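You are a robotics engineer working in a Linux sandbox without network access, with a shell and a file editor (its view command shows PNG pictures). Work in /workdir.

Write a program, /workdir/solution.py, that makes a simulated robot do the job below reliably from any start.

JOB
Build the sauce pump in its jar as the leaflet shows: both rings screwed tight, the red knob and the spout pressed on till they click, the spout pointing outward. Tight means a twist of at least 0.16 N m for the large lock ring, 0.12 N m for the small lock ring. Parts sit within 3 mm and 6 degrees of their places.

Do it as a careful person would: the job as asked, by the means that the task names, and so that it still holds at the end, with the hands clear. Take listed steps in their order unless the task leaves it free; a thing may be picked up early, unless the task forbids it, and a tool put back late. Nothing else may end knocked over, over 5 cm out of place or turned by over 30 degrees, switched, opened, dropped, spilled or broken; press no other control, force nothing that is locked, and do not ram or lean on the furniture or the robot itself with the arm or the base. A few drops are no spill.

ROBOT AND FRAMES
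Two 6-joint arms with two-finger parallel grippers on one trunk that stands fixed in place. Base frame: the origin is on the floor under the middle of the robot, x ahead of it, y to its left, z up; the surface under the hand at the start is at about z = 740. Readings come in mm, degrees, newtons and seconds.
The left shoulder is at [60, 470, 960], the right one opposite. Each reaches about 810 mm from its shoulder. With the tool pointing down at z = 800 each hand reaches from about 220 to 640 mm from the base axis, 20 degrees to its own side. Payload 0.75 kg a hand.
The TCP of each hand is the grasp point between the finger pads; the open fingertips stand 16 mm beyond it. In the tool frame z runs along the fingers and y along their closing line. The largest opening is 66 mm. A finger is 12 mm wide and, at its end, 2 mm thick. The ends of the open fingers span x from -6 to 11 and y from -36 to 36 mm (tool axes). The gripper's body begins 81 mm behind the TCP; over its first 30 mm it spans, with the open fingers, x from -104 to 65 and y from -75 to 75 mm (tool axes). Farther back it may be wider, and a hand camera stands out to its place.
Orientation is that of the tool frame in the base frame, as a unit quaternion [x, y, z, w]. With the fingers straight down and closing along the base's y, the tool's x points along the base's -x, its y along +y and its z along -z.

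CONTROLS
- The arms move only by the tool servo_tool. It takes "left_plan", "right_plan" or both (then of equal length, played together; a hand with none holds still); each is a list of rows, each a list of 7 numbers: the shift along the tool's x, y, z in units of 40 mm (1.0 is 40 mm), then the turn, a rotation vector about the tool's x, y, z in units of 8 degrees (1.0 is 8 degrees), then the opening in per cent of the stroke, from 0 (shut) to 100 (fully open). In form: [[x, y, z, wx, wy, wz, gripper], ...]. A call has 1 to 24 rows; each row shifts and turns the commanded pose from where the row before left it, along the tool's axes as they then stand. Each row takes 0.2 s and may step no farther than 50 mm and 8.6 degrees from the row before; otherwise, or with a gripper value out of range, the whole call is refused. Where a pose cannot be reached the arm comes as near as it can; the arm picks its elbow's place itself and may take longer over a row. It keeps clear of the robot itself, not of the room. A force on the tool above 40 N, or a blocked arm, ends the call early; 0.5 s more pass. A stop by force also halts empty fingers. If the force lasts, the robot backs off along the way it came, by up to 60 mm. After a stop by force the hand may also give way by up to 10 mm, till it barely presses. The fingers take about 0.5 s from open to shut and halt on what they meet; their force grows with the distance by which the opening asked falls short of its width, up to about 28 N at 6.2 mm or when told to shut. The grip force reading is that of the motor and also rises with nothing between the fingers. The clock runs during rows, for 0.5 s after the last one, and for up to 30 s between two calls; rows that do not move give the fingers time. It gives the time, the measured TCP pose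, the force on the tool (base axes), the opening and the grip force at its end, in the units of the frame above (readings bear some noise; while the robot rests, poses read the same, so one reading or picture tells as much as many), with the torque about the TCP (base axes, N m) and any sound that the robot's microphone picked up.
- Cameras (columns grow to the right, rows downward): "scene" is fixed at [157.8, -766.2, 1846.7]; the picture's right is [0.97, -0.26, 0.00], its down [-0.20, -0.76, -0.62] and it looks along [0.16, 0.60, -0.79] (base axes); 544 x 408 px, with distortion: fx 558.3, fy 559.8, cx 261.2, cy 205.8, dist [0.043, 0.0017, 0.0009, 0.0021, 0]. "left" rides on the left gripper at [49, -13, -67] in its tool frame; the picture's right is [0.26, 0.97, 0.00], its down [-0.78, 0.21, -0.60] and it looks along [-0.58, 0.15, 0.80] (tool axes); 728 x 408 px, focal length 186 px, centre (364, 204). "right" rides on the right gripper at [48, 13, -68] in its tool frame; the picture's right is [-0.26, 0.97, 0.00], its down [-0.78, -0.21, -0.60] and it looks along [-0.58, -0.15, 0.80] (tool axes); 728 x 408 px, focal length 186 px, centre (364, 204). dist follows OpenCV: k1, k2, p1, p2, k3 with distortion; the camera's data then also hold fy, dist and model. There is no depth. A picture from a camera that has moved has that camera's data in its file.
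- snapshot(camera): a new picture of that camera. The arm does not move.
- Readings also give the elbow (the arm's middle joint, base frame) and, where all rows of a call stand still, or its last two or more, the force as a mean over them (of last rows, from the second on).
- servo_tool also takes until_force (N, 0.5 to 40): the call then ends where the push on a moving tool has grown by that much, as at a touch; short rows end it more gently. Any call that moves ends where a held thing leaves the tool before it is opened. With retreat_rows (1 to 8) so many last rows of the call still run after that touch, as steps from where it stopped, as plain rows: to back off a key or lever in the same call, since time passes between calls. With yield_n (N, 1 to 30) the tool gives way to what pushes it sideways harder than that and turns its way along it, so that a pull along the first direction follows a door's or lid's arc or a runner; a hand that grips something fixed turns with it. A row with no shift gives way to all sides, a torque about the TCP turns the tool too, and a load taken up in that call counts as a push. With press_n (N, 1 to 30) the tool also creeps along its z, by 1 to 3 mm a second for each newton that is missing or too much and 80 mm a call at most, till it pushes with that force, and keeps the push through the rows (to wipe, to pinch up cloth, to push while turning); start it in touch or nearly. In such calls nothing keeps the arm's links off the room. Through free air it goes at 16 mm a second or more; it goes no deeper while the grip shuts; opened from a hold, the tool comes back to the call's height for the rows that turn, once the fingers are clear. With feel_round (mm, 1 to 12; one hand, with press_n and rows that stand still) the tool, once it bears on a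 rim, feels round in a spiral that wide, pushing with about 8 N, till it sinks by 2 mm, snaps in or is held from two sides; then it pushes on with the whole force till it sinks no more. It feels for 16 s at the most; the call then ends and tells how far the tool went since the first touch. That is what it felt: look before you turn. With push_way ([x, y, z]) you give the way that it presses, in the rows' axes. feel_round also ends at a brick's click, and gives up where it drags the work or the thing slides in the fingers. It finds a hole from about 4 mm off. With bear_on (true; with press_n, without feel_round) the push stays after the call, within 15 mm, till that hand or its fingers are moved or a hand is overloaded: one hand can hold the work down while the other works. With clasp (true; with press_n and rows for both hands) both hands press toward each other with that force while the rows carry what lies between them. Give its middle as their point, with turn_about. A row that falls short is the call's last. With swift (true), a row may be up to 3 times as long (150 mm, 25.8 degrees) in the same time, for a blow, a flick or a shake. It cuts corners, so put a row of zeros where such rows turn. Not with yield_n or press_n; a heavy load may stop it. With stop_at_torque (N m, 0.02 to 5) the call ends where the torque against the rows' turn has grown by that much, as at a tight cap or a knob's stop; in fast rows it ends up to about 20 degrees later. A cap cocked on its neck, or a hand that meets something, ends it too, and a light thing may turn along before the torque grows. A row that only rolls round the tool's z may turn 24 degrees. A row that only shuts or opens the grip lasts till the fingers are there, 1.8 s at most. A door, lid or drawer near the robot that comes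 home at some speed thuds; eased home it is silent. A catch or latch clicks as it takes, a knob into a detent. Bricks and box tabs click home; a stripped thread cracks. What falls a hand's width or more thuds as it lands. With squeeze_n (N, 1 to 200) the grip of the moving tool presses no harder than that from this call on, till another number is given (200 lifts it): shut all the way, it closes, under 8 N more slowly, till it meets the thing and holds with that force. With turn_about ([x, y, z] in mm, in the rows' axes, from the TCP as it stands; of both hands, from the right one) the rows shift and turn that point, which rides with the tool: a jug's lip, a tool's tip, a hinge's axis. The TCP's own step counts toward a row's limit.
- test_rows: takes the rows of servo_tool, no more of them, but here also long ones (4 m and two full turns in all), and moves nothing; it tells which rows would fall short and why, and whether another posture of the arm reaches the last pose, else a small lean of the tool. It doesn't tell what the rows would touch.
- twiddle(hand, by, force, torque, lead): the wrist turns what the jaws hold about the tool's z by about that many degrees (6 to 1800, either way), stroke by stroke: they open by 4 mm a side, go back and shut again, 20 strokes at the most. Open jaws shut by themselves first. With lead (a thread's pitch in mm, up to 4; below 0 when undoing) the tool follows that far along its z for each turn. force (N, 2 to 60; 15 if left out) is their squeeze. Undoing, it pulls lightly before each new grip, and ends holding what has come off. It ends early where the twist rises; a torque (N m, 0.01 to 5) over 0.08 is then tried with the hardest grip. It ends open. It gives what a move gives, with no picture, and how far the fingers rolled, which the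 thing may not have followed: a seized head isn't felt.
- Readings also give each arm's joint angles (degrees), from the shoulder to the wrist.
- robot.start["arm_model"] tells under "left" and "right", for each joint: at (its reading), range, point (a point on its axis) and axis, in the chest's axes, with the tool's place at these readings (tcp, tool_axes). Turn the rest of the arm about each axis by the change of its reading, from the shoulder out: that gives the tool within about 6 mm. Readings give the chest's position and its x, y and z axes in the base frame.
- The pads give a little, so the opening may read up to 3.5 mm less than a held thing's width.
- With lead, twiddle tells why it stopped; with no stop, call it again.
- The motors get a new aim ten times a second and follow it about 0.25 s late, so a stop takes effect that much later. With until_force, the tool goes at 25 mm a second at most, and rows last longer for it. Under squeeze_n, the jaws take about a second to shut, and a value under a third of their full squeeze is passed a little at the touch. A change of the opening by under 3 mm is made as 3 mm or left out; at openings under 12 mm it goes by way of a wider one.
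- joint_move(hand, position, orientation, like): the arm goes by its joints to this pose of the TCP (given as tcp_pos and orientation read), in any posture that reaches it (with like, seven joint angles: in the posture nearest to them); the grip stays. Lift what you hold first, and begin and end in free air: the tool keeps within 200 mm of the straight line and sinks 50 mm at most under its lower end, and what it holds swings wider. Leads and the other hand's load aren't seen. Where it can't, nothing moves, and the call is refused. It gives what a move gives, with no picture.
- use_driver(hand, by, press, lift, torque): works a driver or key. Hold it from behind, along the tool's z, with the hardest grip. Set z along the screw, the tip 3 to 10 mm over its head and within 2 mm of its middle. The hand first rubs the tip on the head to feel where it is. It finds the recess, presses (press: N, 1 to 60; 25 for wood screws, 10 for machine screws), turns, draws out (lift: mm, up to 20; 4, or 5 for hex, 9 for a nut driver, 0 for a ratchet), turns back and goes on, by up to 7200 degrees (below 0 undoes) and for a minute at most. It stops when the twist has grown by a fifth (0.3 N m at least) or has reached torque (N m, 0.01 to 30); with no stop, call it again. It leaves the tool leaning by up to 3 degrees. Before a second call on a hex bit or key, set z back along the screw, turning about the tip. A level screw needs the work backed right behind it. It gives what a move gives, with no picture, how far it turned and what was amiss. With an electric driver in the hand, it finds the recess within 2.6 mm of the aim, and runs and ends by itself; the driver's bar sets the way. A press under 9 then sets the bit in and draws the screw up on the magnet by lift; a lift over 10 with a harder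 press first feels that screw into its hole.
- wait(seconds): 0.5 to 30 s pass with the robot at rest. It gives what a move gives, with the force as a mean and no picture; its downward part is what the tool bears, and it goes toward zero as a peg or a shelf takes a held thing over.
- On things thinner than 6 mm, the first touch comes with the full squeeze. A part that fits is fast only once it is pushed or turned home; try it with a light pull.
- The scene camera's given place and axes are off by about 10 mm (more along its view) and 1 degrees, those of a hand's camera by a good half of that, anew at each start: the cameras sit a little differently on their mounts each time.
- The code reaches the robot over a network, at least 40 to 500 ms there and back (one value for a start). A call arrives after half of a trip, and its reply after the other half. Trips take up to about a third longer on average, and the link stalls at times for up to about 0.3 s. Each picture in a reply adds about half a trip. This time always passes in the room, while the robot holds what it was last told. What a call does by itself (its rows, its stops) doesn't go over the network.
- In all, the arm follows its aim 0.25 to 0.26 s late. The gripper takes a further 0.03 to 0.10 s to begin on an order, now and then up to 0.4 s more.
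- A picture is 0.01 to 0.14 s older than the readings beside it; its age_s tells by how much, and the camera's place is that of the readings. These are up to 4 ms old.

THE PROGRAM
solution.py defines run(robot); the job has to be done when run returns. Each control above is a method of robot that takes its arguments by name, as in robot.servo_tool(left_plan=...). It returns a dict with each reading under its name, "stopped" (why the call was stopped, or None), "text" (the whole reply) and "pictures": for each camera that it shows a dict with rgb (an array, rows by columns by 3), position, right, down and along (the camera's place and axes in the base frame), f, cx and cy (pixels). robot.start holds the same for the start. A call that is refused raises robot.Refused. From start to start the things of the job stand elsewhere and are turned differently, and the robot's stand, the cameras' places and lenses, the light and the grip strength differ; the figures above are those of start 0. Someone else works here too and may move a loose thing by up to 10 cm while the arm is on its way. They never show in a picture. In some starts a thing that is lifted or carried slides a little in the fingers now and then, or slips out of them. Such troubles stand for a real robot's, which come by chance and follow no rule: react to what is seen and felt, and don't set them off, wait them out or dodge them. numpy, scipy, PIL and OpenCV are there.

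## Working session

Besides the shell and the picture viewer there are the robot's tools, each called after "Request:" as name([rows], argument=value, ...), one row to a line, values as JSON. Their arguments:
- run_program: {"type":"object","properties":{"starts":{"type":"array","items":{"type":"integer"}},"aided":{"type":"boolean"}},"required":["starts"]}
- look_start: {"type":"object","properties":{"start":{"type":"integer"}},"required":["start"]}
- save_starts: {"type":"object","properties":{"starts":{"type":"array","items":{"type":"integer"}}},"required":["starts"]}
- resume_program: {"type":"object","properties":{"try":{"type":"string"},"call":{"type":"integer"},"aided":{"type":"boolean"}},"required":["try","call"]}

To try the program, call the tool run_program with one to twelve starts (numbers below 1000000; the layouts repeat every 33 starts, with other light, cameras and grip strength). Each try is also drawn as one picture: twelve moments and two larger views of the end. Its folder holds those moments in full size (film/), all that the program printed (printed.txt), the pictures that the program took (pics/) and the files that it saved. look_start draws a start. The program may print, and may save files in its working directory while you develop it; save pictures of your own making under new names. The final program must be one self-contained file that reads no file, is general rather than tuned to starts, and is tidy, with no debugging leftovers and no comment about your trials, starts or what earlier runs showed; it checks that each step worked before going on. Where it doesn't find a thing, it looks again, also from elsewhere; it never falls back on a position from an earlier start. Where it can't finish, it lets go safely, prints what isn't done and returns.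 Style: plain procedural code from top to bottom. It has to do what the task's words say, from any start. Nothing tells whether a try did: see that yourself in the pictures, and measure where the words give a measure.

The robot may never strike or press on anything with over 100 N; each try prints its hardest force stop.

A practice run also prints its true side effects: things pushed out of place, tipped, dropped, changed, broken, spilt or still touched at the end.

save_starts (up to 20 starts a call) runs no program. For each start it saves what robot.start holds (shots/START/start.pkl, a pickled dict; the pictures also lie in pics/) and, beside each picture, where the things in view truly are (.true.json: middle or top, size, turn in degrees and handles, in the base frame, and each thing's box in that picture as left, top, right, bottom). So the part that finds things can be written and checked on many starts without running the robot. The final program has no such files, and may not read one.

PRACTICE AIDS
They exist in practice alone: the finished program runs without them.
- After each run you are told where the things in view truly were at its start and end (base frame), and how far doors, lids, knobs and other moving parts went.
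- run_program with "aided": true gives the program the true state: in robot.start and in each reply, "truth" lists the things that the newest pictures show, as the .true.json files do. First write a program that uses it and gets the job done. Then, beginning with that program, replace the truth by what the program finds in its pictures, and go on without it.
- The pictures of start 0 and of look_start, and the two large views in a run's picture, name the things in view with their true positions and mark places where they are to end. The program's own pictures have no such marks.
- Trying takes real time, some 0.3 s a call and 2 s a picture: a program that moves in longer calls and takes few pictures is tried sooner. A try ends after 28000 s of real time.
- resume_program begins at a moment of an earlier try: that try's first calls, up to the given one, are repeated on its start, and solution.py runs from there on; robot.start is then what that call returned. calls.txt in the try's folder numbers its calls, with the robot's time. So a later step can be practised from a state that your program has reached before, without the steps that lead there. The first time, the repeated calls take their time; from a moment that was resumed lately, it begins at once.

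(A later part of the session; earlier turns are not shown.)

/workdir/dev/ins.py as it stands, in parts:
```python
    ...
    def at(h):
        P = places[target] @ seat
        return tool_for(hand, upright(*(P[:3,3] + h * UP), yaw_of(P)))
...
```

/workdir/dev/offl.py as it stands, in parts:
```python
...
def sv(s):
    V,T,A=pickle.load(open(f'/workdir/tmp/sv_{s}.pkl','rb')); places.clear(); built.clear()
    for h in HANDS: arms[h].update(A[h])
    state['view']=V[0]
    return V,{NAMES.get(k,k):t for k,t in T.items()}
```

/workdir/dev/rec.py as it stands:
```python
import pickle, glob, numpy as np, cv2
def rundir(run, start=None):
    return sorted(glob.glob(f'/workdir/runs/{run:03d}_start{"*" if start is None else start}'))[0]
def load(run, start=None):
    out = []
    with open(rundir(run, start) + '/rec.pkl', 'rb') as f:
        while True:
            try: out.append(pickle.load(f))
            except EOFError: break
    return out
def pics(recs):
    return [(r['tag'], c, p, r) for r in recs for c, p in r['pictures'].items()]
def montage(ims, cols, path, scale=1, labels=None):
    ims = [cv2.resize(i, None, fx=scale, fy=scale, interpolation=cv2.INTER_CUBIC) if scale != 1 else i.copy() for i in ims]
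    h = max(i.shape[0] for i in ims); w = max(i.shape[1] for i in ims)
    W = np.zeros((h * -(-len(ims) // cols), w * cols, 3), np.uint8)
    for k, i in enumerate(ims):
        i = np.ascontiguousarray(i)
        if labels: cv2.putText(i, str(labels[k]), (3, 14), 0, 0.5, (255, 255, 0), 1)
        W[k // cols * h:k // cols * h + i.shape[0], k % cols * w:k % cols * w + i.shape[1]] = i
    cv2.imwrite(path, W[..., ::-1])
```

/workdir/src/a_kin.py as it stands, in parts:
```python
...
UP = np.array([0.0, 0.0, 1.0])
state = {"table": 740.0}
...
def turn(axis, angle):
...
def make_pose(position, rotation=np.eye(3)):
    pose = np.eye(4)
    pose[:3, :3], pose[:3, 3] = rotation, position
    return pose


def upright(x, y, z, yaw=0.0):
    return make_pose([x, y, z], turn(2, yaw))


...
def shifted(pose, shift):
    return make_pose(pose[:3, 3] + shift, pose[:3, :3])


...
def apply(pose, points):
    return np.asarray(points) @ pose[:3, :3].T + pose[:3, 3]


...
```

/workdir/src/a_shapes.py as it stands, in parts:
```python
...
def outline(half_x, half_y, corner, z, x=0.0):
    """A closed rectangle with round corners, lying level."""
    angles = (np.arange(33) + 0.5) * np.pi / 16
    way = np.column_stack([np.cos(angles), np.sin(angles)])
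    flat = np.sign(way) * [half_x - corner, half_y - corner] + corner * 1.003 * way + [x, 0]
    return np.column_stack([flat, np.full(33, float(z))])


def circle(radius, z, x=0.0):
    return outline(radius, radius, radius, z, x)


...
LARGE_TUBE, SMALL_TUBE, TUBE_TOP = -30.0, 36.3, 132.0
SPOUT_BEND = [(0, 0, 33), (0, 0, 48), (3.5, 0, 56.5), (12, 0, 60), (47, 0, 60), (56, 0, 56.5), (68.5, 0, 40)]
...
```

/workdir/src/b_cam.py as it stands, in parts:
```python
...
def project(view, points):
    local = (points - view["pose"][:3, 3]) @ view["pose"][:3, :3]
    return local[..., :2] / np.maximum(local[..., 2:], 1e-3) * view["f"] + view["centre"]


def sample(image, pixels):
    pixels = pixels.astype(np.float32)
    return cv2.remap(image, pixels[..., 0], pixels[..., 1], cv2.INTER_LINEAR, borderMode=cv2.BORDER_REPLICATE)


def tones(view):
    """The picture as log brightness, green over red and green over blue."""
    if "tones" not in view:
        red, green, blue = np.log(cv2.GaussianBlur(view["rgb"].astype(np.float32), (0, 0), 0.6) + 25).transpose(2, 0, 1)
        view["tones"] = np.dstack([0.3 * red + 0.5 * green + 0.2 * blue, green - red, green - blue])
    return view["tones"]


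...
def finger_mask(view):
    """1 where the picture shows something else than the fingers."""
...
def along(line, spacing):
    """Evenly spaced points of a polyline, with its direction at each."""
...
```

View /workdir/tmp/o.png

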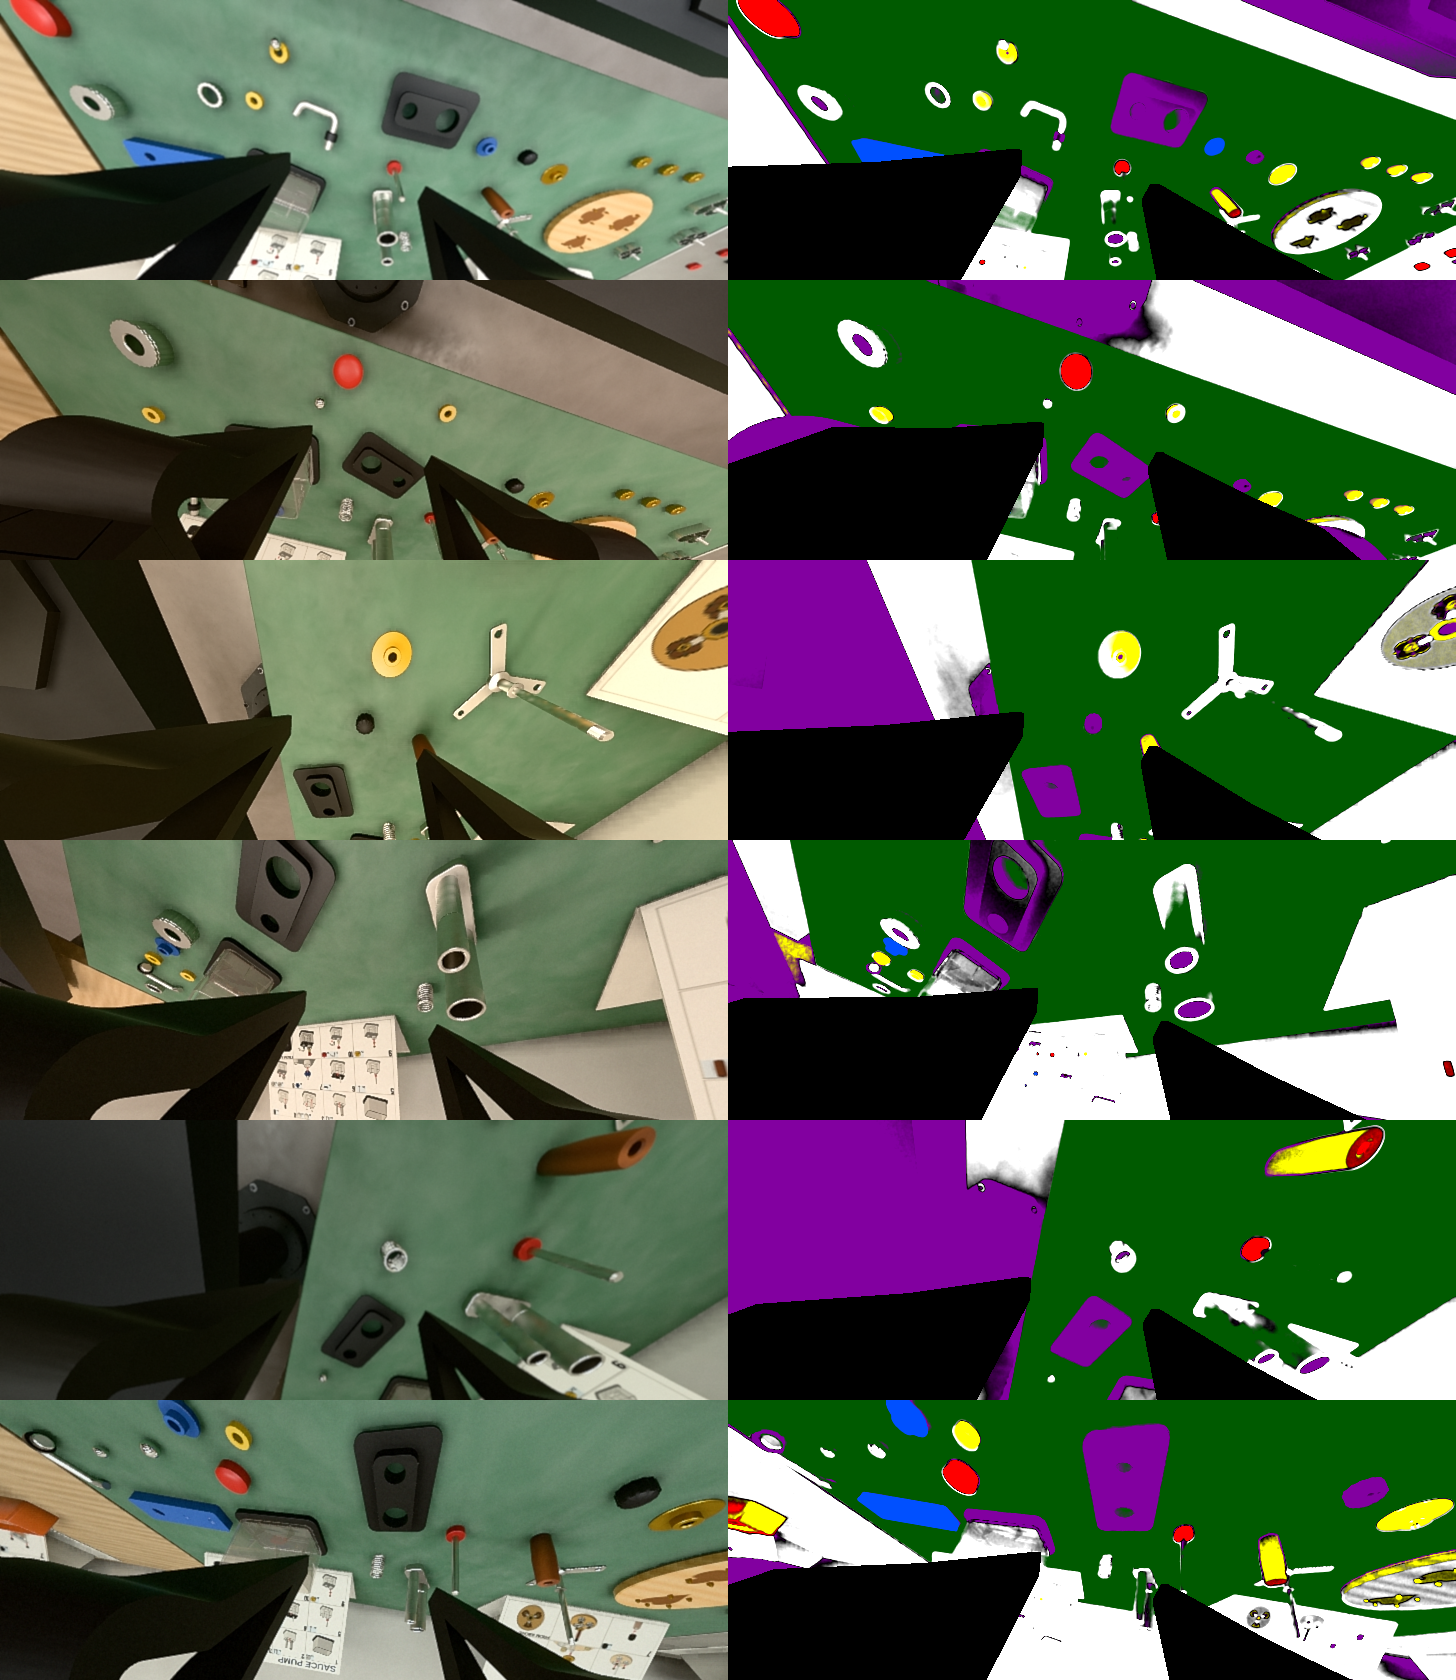

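```bash
cd /workdir; cat > src/f_find.py <<'EOF'
# ---------------------------------------------------------------- finding things

MAT, RED, YELLOW, BLUE, DARK, METAL = np.eye(6, dtype=np.float32)
BENCH = (200, 780), (-520, 620)
CELL = 2.0


def ramp(values, zero, one):
    return np.clip((values - zero) / (one - zero), 0, 1)


def colours(view):
    """For each pixel, how much it looks like mat, red, yellow, blue, black and bare metal."""
    if "colours" not in view:
        tone = tones(view)
        green = (tone[..., 1] > 0.06) & (tone[..., 2] > 0.06) & (finger_mask(view) > 0) & (tone[..., 0] > 4.2)
        state["mat tone"] = np.median(tone[green], 0) if green.sum() > 2000 else state["mat tone"]
        bright, over_red, over_blue = (tone - state["mat tone"]).transpose(2, 0, 1)
        red = ramp(over_red, -0.5, -0.7) * ramp(over_blue + 0.5 * over_red, 0.05, -0.15)
        yellow = ramp(over_blue, 0.12, 0.3) * ramp(over_red, -0.1, -0.25) * (1 - red)
        blue = ramp(over_blue, -0.3, -0.45)
        plain = (1 - red) * (1 - yellow) * (1 - blue) * ramp(over_red, -0.5, -0.4)
        grey = np.maximum(ramp(over_red, -0.07, -0.16), ramp(bright, 0.25, 0.45))
        dark = plain * ramp(bright, -0.25, -0.5) * np.maximum(grey, ramp(bright, -0.6, -0.9))
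        metal = plain * grey * ramp(bright, -0.25, 0)
        mat = plain * (1 - grey) * ramp(bright, -0.9, -0.6)
        view["colours"] = (255 * np.dstack([mat, red, yellow, blue, dark, metal])).astype(np.uint8)
    return view["colours"]


def colours_at(view, points):
    """What the view shows at a grid of points, and how much that counts."""
    pixels, rays = project(view, points), view["pose"][:3, 3] - points
    seen = cv2.remap(finger_mask(view), pixels.astype(np.float32), None, cv2.INTER_NEAREST)
    weight = seen * (300 * rays[..., 2].clip(0) / (rays ** 2).sum(-1)) ** 4
    return sample(colours(view), pixels) / np.float32(255), weight.astype(np.float32).clip(0, 2)


def make_scan(views, xs, ys):
    grid = np.dstack(np.meshgrid(np.arange(*xs, CELL), np.arange(*ys, CELL), [state["table"]], indexing="ij"))
    return {"views": views, "grid": grid, "layers": {}}


def layer(scan, height):
    """The mean colours that the views show on a level plane; no colour where none sees it."""
    height = 3 * round(height / 3)
    if height not in scan["layers"]:
        total, weights = 0, 1e-3
        for view in scan["views"]:
            found, weight = colours_at(view, scan["grid"] + height * UP)
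            total, weights = total + found * weight[..., None], weights + weight
        scan["layers"][height] = total / weights[..., None]
    return scan["layers"][height]


def beside(line, distance):
    points = along(np.array(line, float), 5)
    return np.vstack([points[:, :3] + side * distance * np.cross(points[:, 3:], [0, 1, 0]) for side in (1, -1)])


# How each part looks: groups of points on and round it, each with the colours expected there.
SIGNS = {
    "jar": [(outline(76, 51, 17, 10), DARK), (outline(86, 61, 22, 3), 1 - DARK), (outline(55, 30, 25, 12), DARK + METAL)],
    "lid": [(outline(67, 42, 12, 9), DARK), (outline(77, 52, 16, 6), 1 - DARK), (outline(53, 21, 10, 22), DARK)],
    "body": [(circle(16.4, TUBE_TOP, LARGE_TUBE), METAL), (circle(9, TUBE_TOP, LARGE_TUBE), DARK),
             (circle(10.2, TUBE_TOP, SMALL_TUBE), METAL), (circle(4, TUBE_TOP, SMALL_TUBE), DARK), (outline(48, 17, 11, 14), METAL)],
    "knob": [(circle(17, 17), RED), (circle(6, 21), RED), (circle(26, 14), 1 - RED)],
    "rod": [(circle(11, 10), RED), (circle(19, 7), 1 - RED), (circle(1.5, 115), 0.3 + 0.7 * METAL)],
    "bush": [(circle(13, 10), BLUE), (circle(24, 8), 1 - BLUE)],
    "first collar": [(circle(9, 10), YELLOW), (circle(17, 8), 1 - YELLOW)],
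    "second collar": [(circle(9, 10), YELLOW), (circle(17, 8), 1 - YELLOW)],
    "spout": [(beside(SPOUT_BEND[:4], 1), METAL), (beside(SPOUT_BEND[3:], 1), METAL), (beside(SPOUT_BEND, 13), 1 - METAL),
              (beside([(0, 0, 19), (0, 0, 28)], 5), 1 - MAT - 0.7 * METAL), (beside([(0, 0, 2), (0, 0, 12)], 2), METAL)],
    "large ring": [(circle(14, 28), METAL), (circle(20, 28), METAL), (circle(4, 28), DARK + MAT), (circle(29, 28), 1 - METAL)],
    "small ring": [(circle(14.5, 15), METAL), (circle(7, 15), DARK + MAT), (circle(21, 15), 1 - METAL)],
    "spring": [(circle(12, 44), METAL), (circle(9, 30), METAL), (circle(9, 12), METAL), (circle(21, 44), 1 - METAL),
               (circle(24, 6), 1 - METAL)],
    "large ball": [(circle(2, 15), METAL), (circle(6, 14), METAL), (circle(14, 14), 1 - METAL)],
    "small ball": [(circle(2.5, 11), METAL), (circle(9.5, 11), 1 - METAL), (circle(14, 11), 1 - METAL)],
}


def rests(name):
    """The ways in which a part may lie on the bench, about the bench's origin."""
    if name == "spout":
        lying = [make_pose([0, 0, 16], turn(0, np.radians(tilt))) for tilt in (101, -101)]
        return [upright(0, 0, 0, yaw) @ pose for pose in lying for yaw in np.radians(range(0, 360, 6))]
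    yaws = {"jar": range(0, 180, 4), "lid": range(0, 180, 4), "body": range(0, 360, 4)}.get(name, [0])
    return [upright(0, 0, 0, yaw) for yaw in np.radians(yaws)]


def likeness(scan, name, rest):
    """How well the part's signs match at each cell of the scan."""
    score = 1
    for points, colour in SIGNS[name]:
        points = apply(rest, points)
        cells = np.round(points[:, :2] / CELL).astype(int)
        reach = abs(cells).max()
        kernel = np.zeros((2 * reach + 1, 2 * reach + 1), np.float32)
        np.add.at(kernel, tuple((cells + reach).T), 1 / len(cells))
        key = round(points[:, 2].mean()), colour.tobytes()
        if key not in scan:
            found = layer(scan, key[0])
            scan[key] = found @ colour + max(colour[0], 0.2) * (1 - found.sum(2)).clip(0)
        score = score * cv2.filter2D(scan[key], -1, kernel, borderType=cv2.BORDER_CONSTANT).clip(0)
    return score ** (2 / len(SIGNS[name]))


def candidates(scan, name, count):
    """The best distinct places for a part by its colours, as (score, pose)."""
    poses, best, which = rests(name), 0, 0
    for k, rest in enumerate(poses):
        score = likeness(scan, name, rest)
        best, which = np.maximum(best, score), np.where(score > best, k, which)
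    found = []
    for _ in range(count):
        cell = np.unravel_index(best.argmax(), best.shape)
        found.append((best[cell], shifted(poses[which[cell]], scan["grid"][cell])))
        best = best * (np.linalg.norm(scan["grid"] - scan["grid"][cell], axis=2) > 20)
    return found


def best_views(views, point, count):
    return sorted(views, key=lambda view: -colours_at(view, point[None, None])[1].item())[:count]
EOF
cat > dev/t26.py <<'EOF'
from offl import *
cv2.setNumThreads(1)
def tpos(n,t):
    c=np.array(t['centre'][:2]); return c
for s in map(int,sys.argv[1:]):
    V,T=sv(s); t0=time.time(); scan=make_scan(V,*BENCH); out=[]
    for n in SIGNS:
        if n=='second collar': continue
        C=candidates(scan,n,4); tr=[T[m]['centre'][:2] for m in T if m==n or 'collar' in n and 'collar' in m]
        good=[];bad=[]
        for sc,P in C:
            c=apply(P,(31,0,33) if n=='spout' else (0,0,0))[:2]
            (good if min(np.linalg.norm(c-x) for x in tr)<18 else bad).append((sc,c))
        near=lambda c: min(T,key=lambda m:np.linalg.norm(c-T[m]['centre'][:2]))
        g=min([x[0] for x in good[:len(tr)]]) if len(good)>=len(tr) else 0; b=bad[0][0] if bad else 0
        out.append('%s %.2f/%.2f'%(n[0]+n.split()[-1][:4],g,b)+('!!(%s %s)'%(near(bad[0][1]),bad[0][1].round()) if b>.85*g else ''))
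    print(s,'%.0fs'%(time.time()-t0),' '.join(out),flush=True)
EOF
cat > dev/par.sh <<'EOF'
#!/bin/sh
# par.sh script starts... : runs on two cores
export OMP_NUM_THREADS=1 OPENBLAS_NUM_THREADS=1
s=$1; shift; cd /workdir; echo "$@" | tr ' ' '\n' | xargs -P2 -n1 python3 $s 2>&1 | sort -n -s -k1,1
EOF
chmod +x dev/par.sh; dev/par.sh dev/t26.py 99 100 101 102 103 104
```

```text
99 16s jjar 0.64/0.55!!(lid [352. 196.]) llid 0.93/0.53 bbody 0.67/0.31 kknob 0.93/0.44 rrod 0.91/0.55 bbush 1.00/0.52 fcoll 0.95/0.74 sspou 0.80/0.53 lring 0.98/0.49 sring 0.99/0.50 sspri 0.52/0.58!!(three-armed stem [494. 544.]) lball 0.93/0.75 sball 0.94/0.88!!(large ball [494. -50.])
100 16s jjar 0.65/0.48 llid 0.90/0.50 bbody 0.74/0.38 kknob 0.95/0.49 rrod 0.93/0.44 bbush 0.86/0.54 fcoll 0.87/0.72 sspou 0.70/0.53 lring 0.99/0.46 sring 0.95/0.53 sspri 0.55/0.54!!(three-armed stem [528. 574.]) lball 0.77/0.78!!(three-armed stem [520. 562.]) sball 0.99/0.93!!(large ball [268.  24.])
101 16s jjar 0.77/0.51 llid 0.97/0.53 bbody 0.81/0.54 kknob 0.91/0.52 rrod 0.89/0.33 bbush 0.99/0.52 fcoll 0.96/0.61 sspou 0.87/0.52 lring 0.96/0.45 sring 0.92/0.52 sspri 0.68/0.55 lball 0.80/0.76!!(body [648. 258.]) sball 0.94/0.92!!(large ball [ 314. -126.])
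102 16s jjar 0.70/0.46 llid 0.81/0.47 bbody 0.64/0.44 kknob 0.98/0.47 rrod 0.90/0.44 bbush 1.00/0.52 fcoll 0.80/0.70!!(wooden grip [438. 464.]) sspou 0.93/0.53 lring 1.00/0.49 sring 0.98/0.52 sspri 0.72/0.56 lball 0.90/0.96!!(spout [414. 110.]) sball 0.00/0.95!!(large ball [ 574. -172.])
103 16s jjar 0.68/0.47 llid 0.81/0.52 bbody 0.59/0.38 kknob 0.97/0.49 rrod 0.91/0.43 bbush 0.99/0.54 fcoll 0.87/0.95!!(heat guard [342. 602.]) sspou 0.81/0.52 lring 0.97/0.47 sring 0.98/0.50 sspri 0.75/0.55 lball 0.82/0.77!!(spout [548.  18.]) sball 0.98/0.96!!(large ball [ 488. -178.])
104 16s jjar 0.68/0.46 llid 0.78/0.48 bbody 0.79/0.47 kknob 0.95/0.48 rrod 0.92/0.34 bbush 0.97/0.52 fcoll 0.93/0.75 sspou 0.86/0.52 lring 0.99/0.46 sring 0.97/0.50 sspri 0.73/0.55 lball 0.00/0.76!!(spout [ 744. -282.]) sball 0.97/0.77
```

```bash
cd /workdir && ls && ls src dev && wc -l src/*.py
```

```text
__pycache__
dev
pics
runs
shots
solution.py
src
start0
tmp
dev:
aid.py
ba.py
build.sh
dimfit.py
e1.py
e10.py
e11.py
e12.py
e13.py
e14.py
e15.py
e2.py
e3.py
e4.py
e5.py
e6.py
e7.py
e8.py
e9.py
fitkin.py
ins.py
joints.py
layouts.py
lib0.py
lib1.py
offl.py
par.sh
prep.py
rec.py
show.py
t1.py
t10.py
t11.py
t12.py
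t13.py
t14.py
t2.py
t20.py
t21.py
t22.py
t23.py
t24.py
t25.py
t26.py
t3.py
t4.py
t5.py
t6.py
t7.py
t8.py
t9.py
wrap.py
zoom.py

src:
a_kin.py
a_shapes.py
b_cam.py
c_calib.py
d_move.py
e_plan.py
f_find.py
g_hand.py
  153 src/a_kin.py
  100 src/a_shapes.py
  154 src/b_cam.py
   79 src/c_calib.py
  185 src/d_move.py
  163 src/e_plan.py
  124 src/f_find.py
   75 src/g_hand.py
 1033 total
```

```bash
cd /workdir && cat src/a_kin.py src/a_shapes.py
```

```text
"""Builds the sauce pump in its jar, step by step as the leaflet shows.

Lengths are in mm. A pose is a 4 x 4 matrix in the base frame. "True" poses are
the readings corrected by the joint offsets that the hand cameras reveal.
"""
from functools import cache

import cv2
import numpy as np
from scipy import ndimage
from scipy.spatial.transform import Rotation

HANDS = ("left", "right")
UPPER_ARM, ELBOW_OFFSET, FOREARM, HAND = np.hypot(300, 60), np.arctan2(60, 300), 300.0, 200.0
JOINT_LOW = np.radians([-170, -100, 6, -170, 12, -170])
JOINT_HIGH = np.radians([170, 68, 172, 170, 123, 170])
STROKE = 66.0
UP = np.array([0.0, 0.0, 1.0])

state = {"table": 740.0}
arms = {hand: {} for hand in HANDS}
places = {}
built = []


# ---------------------------------------------------------------- geometry

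def turn(axis, angle):
    i, j = [(1, 2), (2, 0), (0, 1)][axis]
    matrix = np.eye(3)
    matrix[i, i] = matrix[j, j] = np.cos(angle)
    matrix[j, i] = np.sin(angle)
    matrix[i, j] = -matrix[j, i]
    return matrix


def make_pose(position, rotation=np.eye(3)):
    pose = np.eye(4)
    pose[:3, :3], pose[:3, 3] = rotation, position
    return pose


def upright(x, y, z, yaw=0.0):
    return make_pose([x, y, z], turn(2, yaw))


def inverse(pose):
    return make_pose(-pose[:3, :3].T @ pose[:3, 3], pose[:3, :3].T)


def shifted(pose, shift):
    return make_pose(pose[:3, 3] + shift, pose[:3, :3])


def small_pose(values):
    return make_pose(values[:3], cv2.Rodrigues(np.array(values[3:6], float))[0])


def nudge(frame, values):
    return frame @ small_pose(values) @ inverse(frame)


def apply(pose, points):
    return np.asarray(points) @ pose[:3, :3].T + pose[:3, 3]


def unit(vectors):
    return vectors / np.maximum(np.linalg.norm(vectors, axis=-1, keepdims=True), 1e-9)


def wrap(angle):
    return (angle + np.pi) % (2 * np.pi) - np.pi


def yaw_of(pose):
    return np.arctan2(pose[1, 0], pose[0, 0])


def tilt_of(pose):
    return np.degrees(np.arccos(np.clip(pose[2, 2], -1, 1)))


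def pointing(heading, lean=0.0, roll=0.0):
    """Tool axes: fingers down, leaning toward heading (degrees), the camera behind them."""
    return turn(2, np.radians(heading)) @ turn(1, np.radians(180 - lean)) @ turn(2, np.radians(roll))


def robust_fit(residuals, values, spread, scales, prior=None):
    """Gauss-Newton with Cauchy weights of the given scales and a Gaussian prior."""
    values, spread = np.array(values, float), np.asarray(spread, float)
    prior = values.copy() if prior is None else prior
    for scale in scales:
        miss = residuals(values)
        slopes = np.array([(residuals(values + step) - miss) / 1e-4 for step in np.diag(spread * 1e-4)]).T
        weights = 1 / (scale ** 2 + miss ** 2)
        normal = slopes.T @ (slopes * weights[:, None]) + np.eye(len(values))
        values -= spread * np.linalg.solve(normal, slopes.T @ (miss * weights) + (values - prior) / spread)
    return values, spread * np.sqrt(np.diag(np.linalg.inv(normal)))


# ---------------------------------------------------------------- the arms

def forward(hand, joints):
    forearm = turn(2, joints[0]) @ turn(1, joints[1] + joints[2])
    rotation = forearm @ turn(2, joints[3]) @ turn(1, joints[4]) @ turn(2, joints[5])
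    return make_pose(elbow_of(hand, joints) + FOREARM * forearm[:, 2] + HAND * rotation[:, 2], rotation)


def elbow_of(hand, joints):
    slope = joints[1] + ELBOW_OFFSET
    way = [np.sin(slope) * np.cos(joints[0]), np.sin(slope) * np.sin(joints[0]), np.cos(slope)]
    return arms[hand]["shoulder"] + UPPER_ARM * np.array(way)


def joints_for(hand, pose):
    wrist = pose[:3, 3] - HAND * pose[:3, 2] - arms[hand]["shoulder"]
    span = min(np.linalg.norm(wrist), UPPER_ARM + FOREARM)
    waist = np.arctan2(wrist[1], wrist[0])
    rise = np.arccos(np.clip((UPPER_ARM ** 2 + span ** 2 - FOREARM ** 2) / (2 * UPPER_ARM * span), -1, 1))
    bend = np.arccos(np.clip((span ** 2 - UPPER_ARM ** 2 - FOREARM ** 2) / (2 * UPPER_ARM * FOREARM), -1, 1))
    shoulder = np.arctan2(np.hypot(*wrist[:2]), wrist[2]) - rise - ELBOW_OFFSET
    elbow = bend + ELBOW_OFFSET
    rest = (turn(2, waist) @ turn(1, shoulder + elbow)).T @ pose[:3, :3]
    return np.array([waist, shoulder, elbow, np.arctan2(rest[1, 2], rest[0, 2]),
                     np.arccos(np.clip(rest[2, 2], -1, 1)), np.arctan2(rest[2, 1], -rest[2, 0])])


def readings_for(hand, pose):
    """The joint readings at which the hand truly has this pose."""
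    return joints_for(hand, shifted(pose, -arms[hand]["base"])) - arms[hand]["offsets"]


def reach_margin(hand, pose):
    """Degrees to the nearest joint limit or to the stretched elbow; below 0 out of reach."""
    joints = readings_for(hand, pose)
    stretch = joints[2] + min(arms[hand]["offsets"][2], 0) - ELBOW_OFFSET - np.radians(11)
    return np.degrees(min(stretch, (joints - JOINT_LOW).min(), (JOINT_HIGH - joints).min()))


def read_pose(reply, hand):
    return make_pose(reply[hand + "_tcp_pos"], Rotation.from_quat(reply[hand + "_orientation"]).as_matrix())


def true_pose(hand, joints=None):
    joints = arms[hand]["joints"] if joints is None else joints
    return shifted(forward(hand, joints + arms[hand]["offsets"]), arms[hand]["base"])


def camera_pose(picture):
    axes = np.column_stack([picture["right"], picture["down"], picture["along"]])
    return make_pose(picture["position"], Rotation.from_matrix(axes).as_matrix())


# ---------------------------------------------------------------- shapes

def outline(half_x, half_y, corner, z, x=0.0):
    """A closed rectangle with round corners, lying level."""
    angles = (np.arange(33) + 0.5) * np.pi / 16
    way = np.column_stack([np.cos(angles), np.sin(angles)])
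    flat = np.sign(way) * [half_x - corner, half_y - corner] + corner * 1.003 * way + [x, 0]
    return np.column_stack([flat, np.full(33, float(z))])


def circle(radius, z, x=0.0):
    return outline(radius, radius, radius, z, x)


def solid(low, high):
    """The convex body between two rings of corners, with its planes: the sides first, then both ends."""
    if np.allclose(low[0], low[-1]):
        low, high = low[:-1], high[:-1]
    normals = np.cross(np.roll(low, -1, 0) - low + np.roll(high, -1, 0) - high, high - low)
    ends = [np.cross(ring[len(ring) // 4] - ring[0], ring[len(ring) // 2] - ring[0]) for ring in (low, high)]
    normals, through = unit(np.vstack([normals, *ends])), np.vstack([low, low[0], high[0]])
    normals *= np.sign(((through - (low + high).mean(0) / 2) * normals).sum(1))[:, None]
    return {"rings": (low, high), "planes": np.column_stack([normals, -(normals * through).sum(1)])}


def slab(half_x, half_y, corner, low, high, x=0.0):
    return solid(outline(half_x, half_y, corner, low, x), outline(half_x, half_y, corner, high, x))


def post(radius, low, high, x=0.0):
    return slab(radius, radius, radius, low, high, x)


def pipe(radius, start, end):
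    axes = Rotation.align_vectors(np.subtract(end, start), UP)[0].as_matrix()
    return solid(*(circle(radius, 0) @ axes.T + point for point in (start, end)))


def block(x, y, z):
    return solid(*(np.array([[x[i], y[j], height] for i, j in ((0, 0), (1, 0), (1, 1), (0, 1))], float) for height in z))


def rims(*solids):
    return [np.vstack([ring, ring[:1]]) for piece in solids for ring in piece["rings"]]


def make_shape(solids, lines=(), sides=None, clear=(), **more):
    """solids hide what is behind them, clear ones only stand in the way; lines and sides show as edges."""
    bulk = [*solids, *clear]
    corners = np.vstack([ring for piece in bulk for ring in piece["rings"]])
    return {"solids": solids, "lines": list(lines), "sides": solids if sides is None else sides, "bulk": bulk,
            "corners": corners, "middle": (corners.min(0) + corners.max(0)) / 2, "channels": np.float32([1, 1, 0.6]), **more}


def turned_shape(steps, hole=None, **more):
    """A round part from its steps, each (radius, low, high), and the hole in its top."""
    solids = [post(*step) for step in steps]
    return make_shape(solids, rims(*solids) + ([circle(hole, steps[-1][2])] if hole else []), **more)


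def ball_shape(radius):
    return make_shape([post(0.85 * radius, 0, 2 * radius)], sides=[], mirror=radius, channels=np.float32([0, 2, 1]))


LARGE_TUBE, SMALL_TUBE, TUBE_TOP = -30.0, 36.3, 132.0
SPOUT_BEND = [(0, 0, 33), (0, 0, 48), (3.5, 0, 56.5), (12, 0, 60), (47, 0, 60), (56, 0, 56.5), (68.5, 0, 40)]

SHAPES = {
    "jar": make_shape([slab(80, 55, 19, 0, 10.2)], rims(slab(80, 55, 19, 0, 10.2)) + [outline(69.4, 44.4, 12, 112)],
                      clear=[slab(70, 45, 12, 0, 112)]),
    "body": make_shape([slab(52, 21, 11, 0, 14), post(18, 14, TUBE_TOP, LARGE_TUBE), post(11.5, 14, TUBE_TOP, SMALL_TUBE)],
                       [outline(52, 21, 11, 14), circle(18, TUBE_TOP, LARGE_TUBE), circle(14.8, TUBE_TOP, LARGE_TUBE),
                        circle(11.5, TUBE_TOP, SMALL_TUBE), circle(8.9, TUBE_TOP, SMALL_TUBE)], []),
    "large ball": ball_shape(9.5),
    "small ball": ball_shape(7),
    "spring": turned_shape([(13.7, 0, 45)]),
    "rod": make_shape([post(14.7, 0, 10), post(5, 10, 113.5)], rims(post(14.7, 0, 10)) + [circle(3.7, 115)]),
    "lid": make_shape([slab(72, 47, 13.5, 5, 9), slab(57, 25, 12, 9, 22, -1)],
                      rims(slab(72, 47, 13.5, 5, 9)) + [outline(57, 25, 12, 22, -1), circle(18.8, 22, LARGE_TUBE),
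                                                        circle(12.2, 22, SMALL_TUBE)], [], clear=[slab(66, 41, 10, 0, 5)]),
    "bush": turned_shape([(14, 0, 7.3), (17.5, 7.3, 10.7), (8.6, 10.7, 22.7)], 5.5),
    "large ring": turned_shape([(23.5, 0, 28)], 10.1),
    "small ring": turned_shape([(16.7, 0, 15)], 12.2),
    "first collar": turned_shape([(12, 0, 10.3)], 5.3),
    "second collar": turned_shape([(12, 0, 10.3)], 5.3),
    "spout": make_shape([post(7.5, 0, 16), post(11.5, 16, 31)] + [pipe(6, *ends) for ends in zip(SPOUT_BEND, SPOUT_BEND[1:])],
                        rims(post(11.5, 16, 31)) + [circle(7.5, 0)]),
    "knob": make_shape([post(19.8, 0, 16.5), solid(circle(19.8, 16.5), circle(9, 21.5))], rims(post(19.8, 0, 16.5)),
                       [post(19.8, 0, 16.5)]),
}

# Sections of a finger from its tip back: z, then x from back to front, then y from the inner face out.
FINGER = [(15, -1.2, 8.1, 0, 1.5), (-25, -15.6, 16.4, 3.9, 19.3), (-42, -22, 21, 5.6, 29), (-60, -28, 21, 7.3, 29),
          (-81, -28, 20, 7.3, 29)]
FINGER_EDGES = [(-24.44, 6.37, -50), (-1.13, 0, 14.71), (8.05, 0.17, 15.13), (8.05, 1.38, 15.13), (16.26, 19.19, -25)]
PAD = np.array([2.0, 0, 11])
# The bulky parts of a hand: its camera, its body and its wrist.
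PALM = [block((28, 66), (-34, 34), (-81, -56)), block((-104, 65), (-75, 75), (-150, -81)), block((-45, 45), (-45, 45), (-240, -150))]
```

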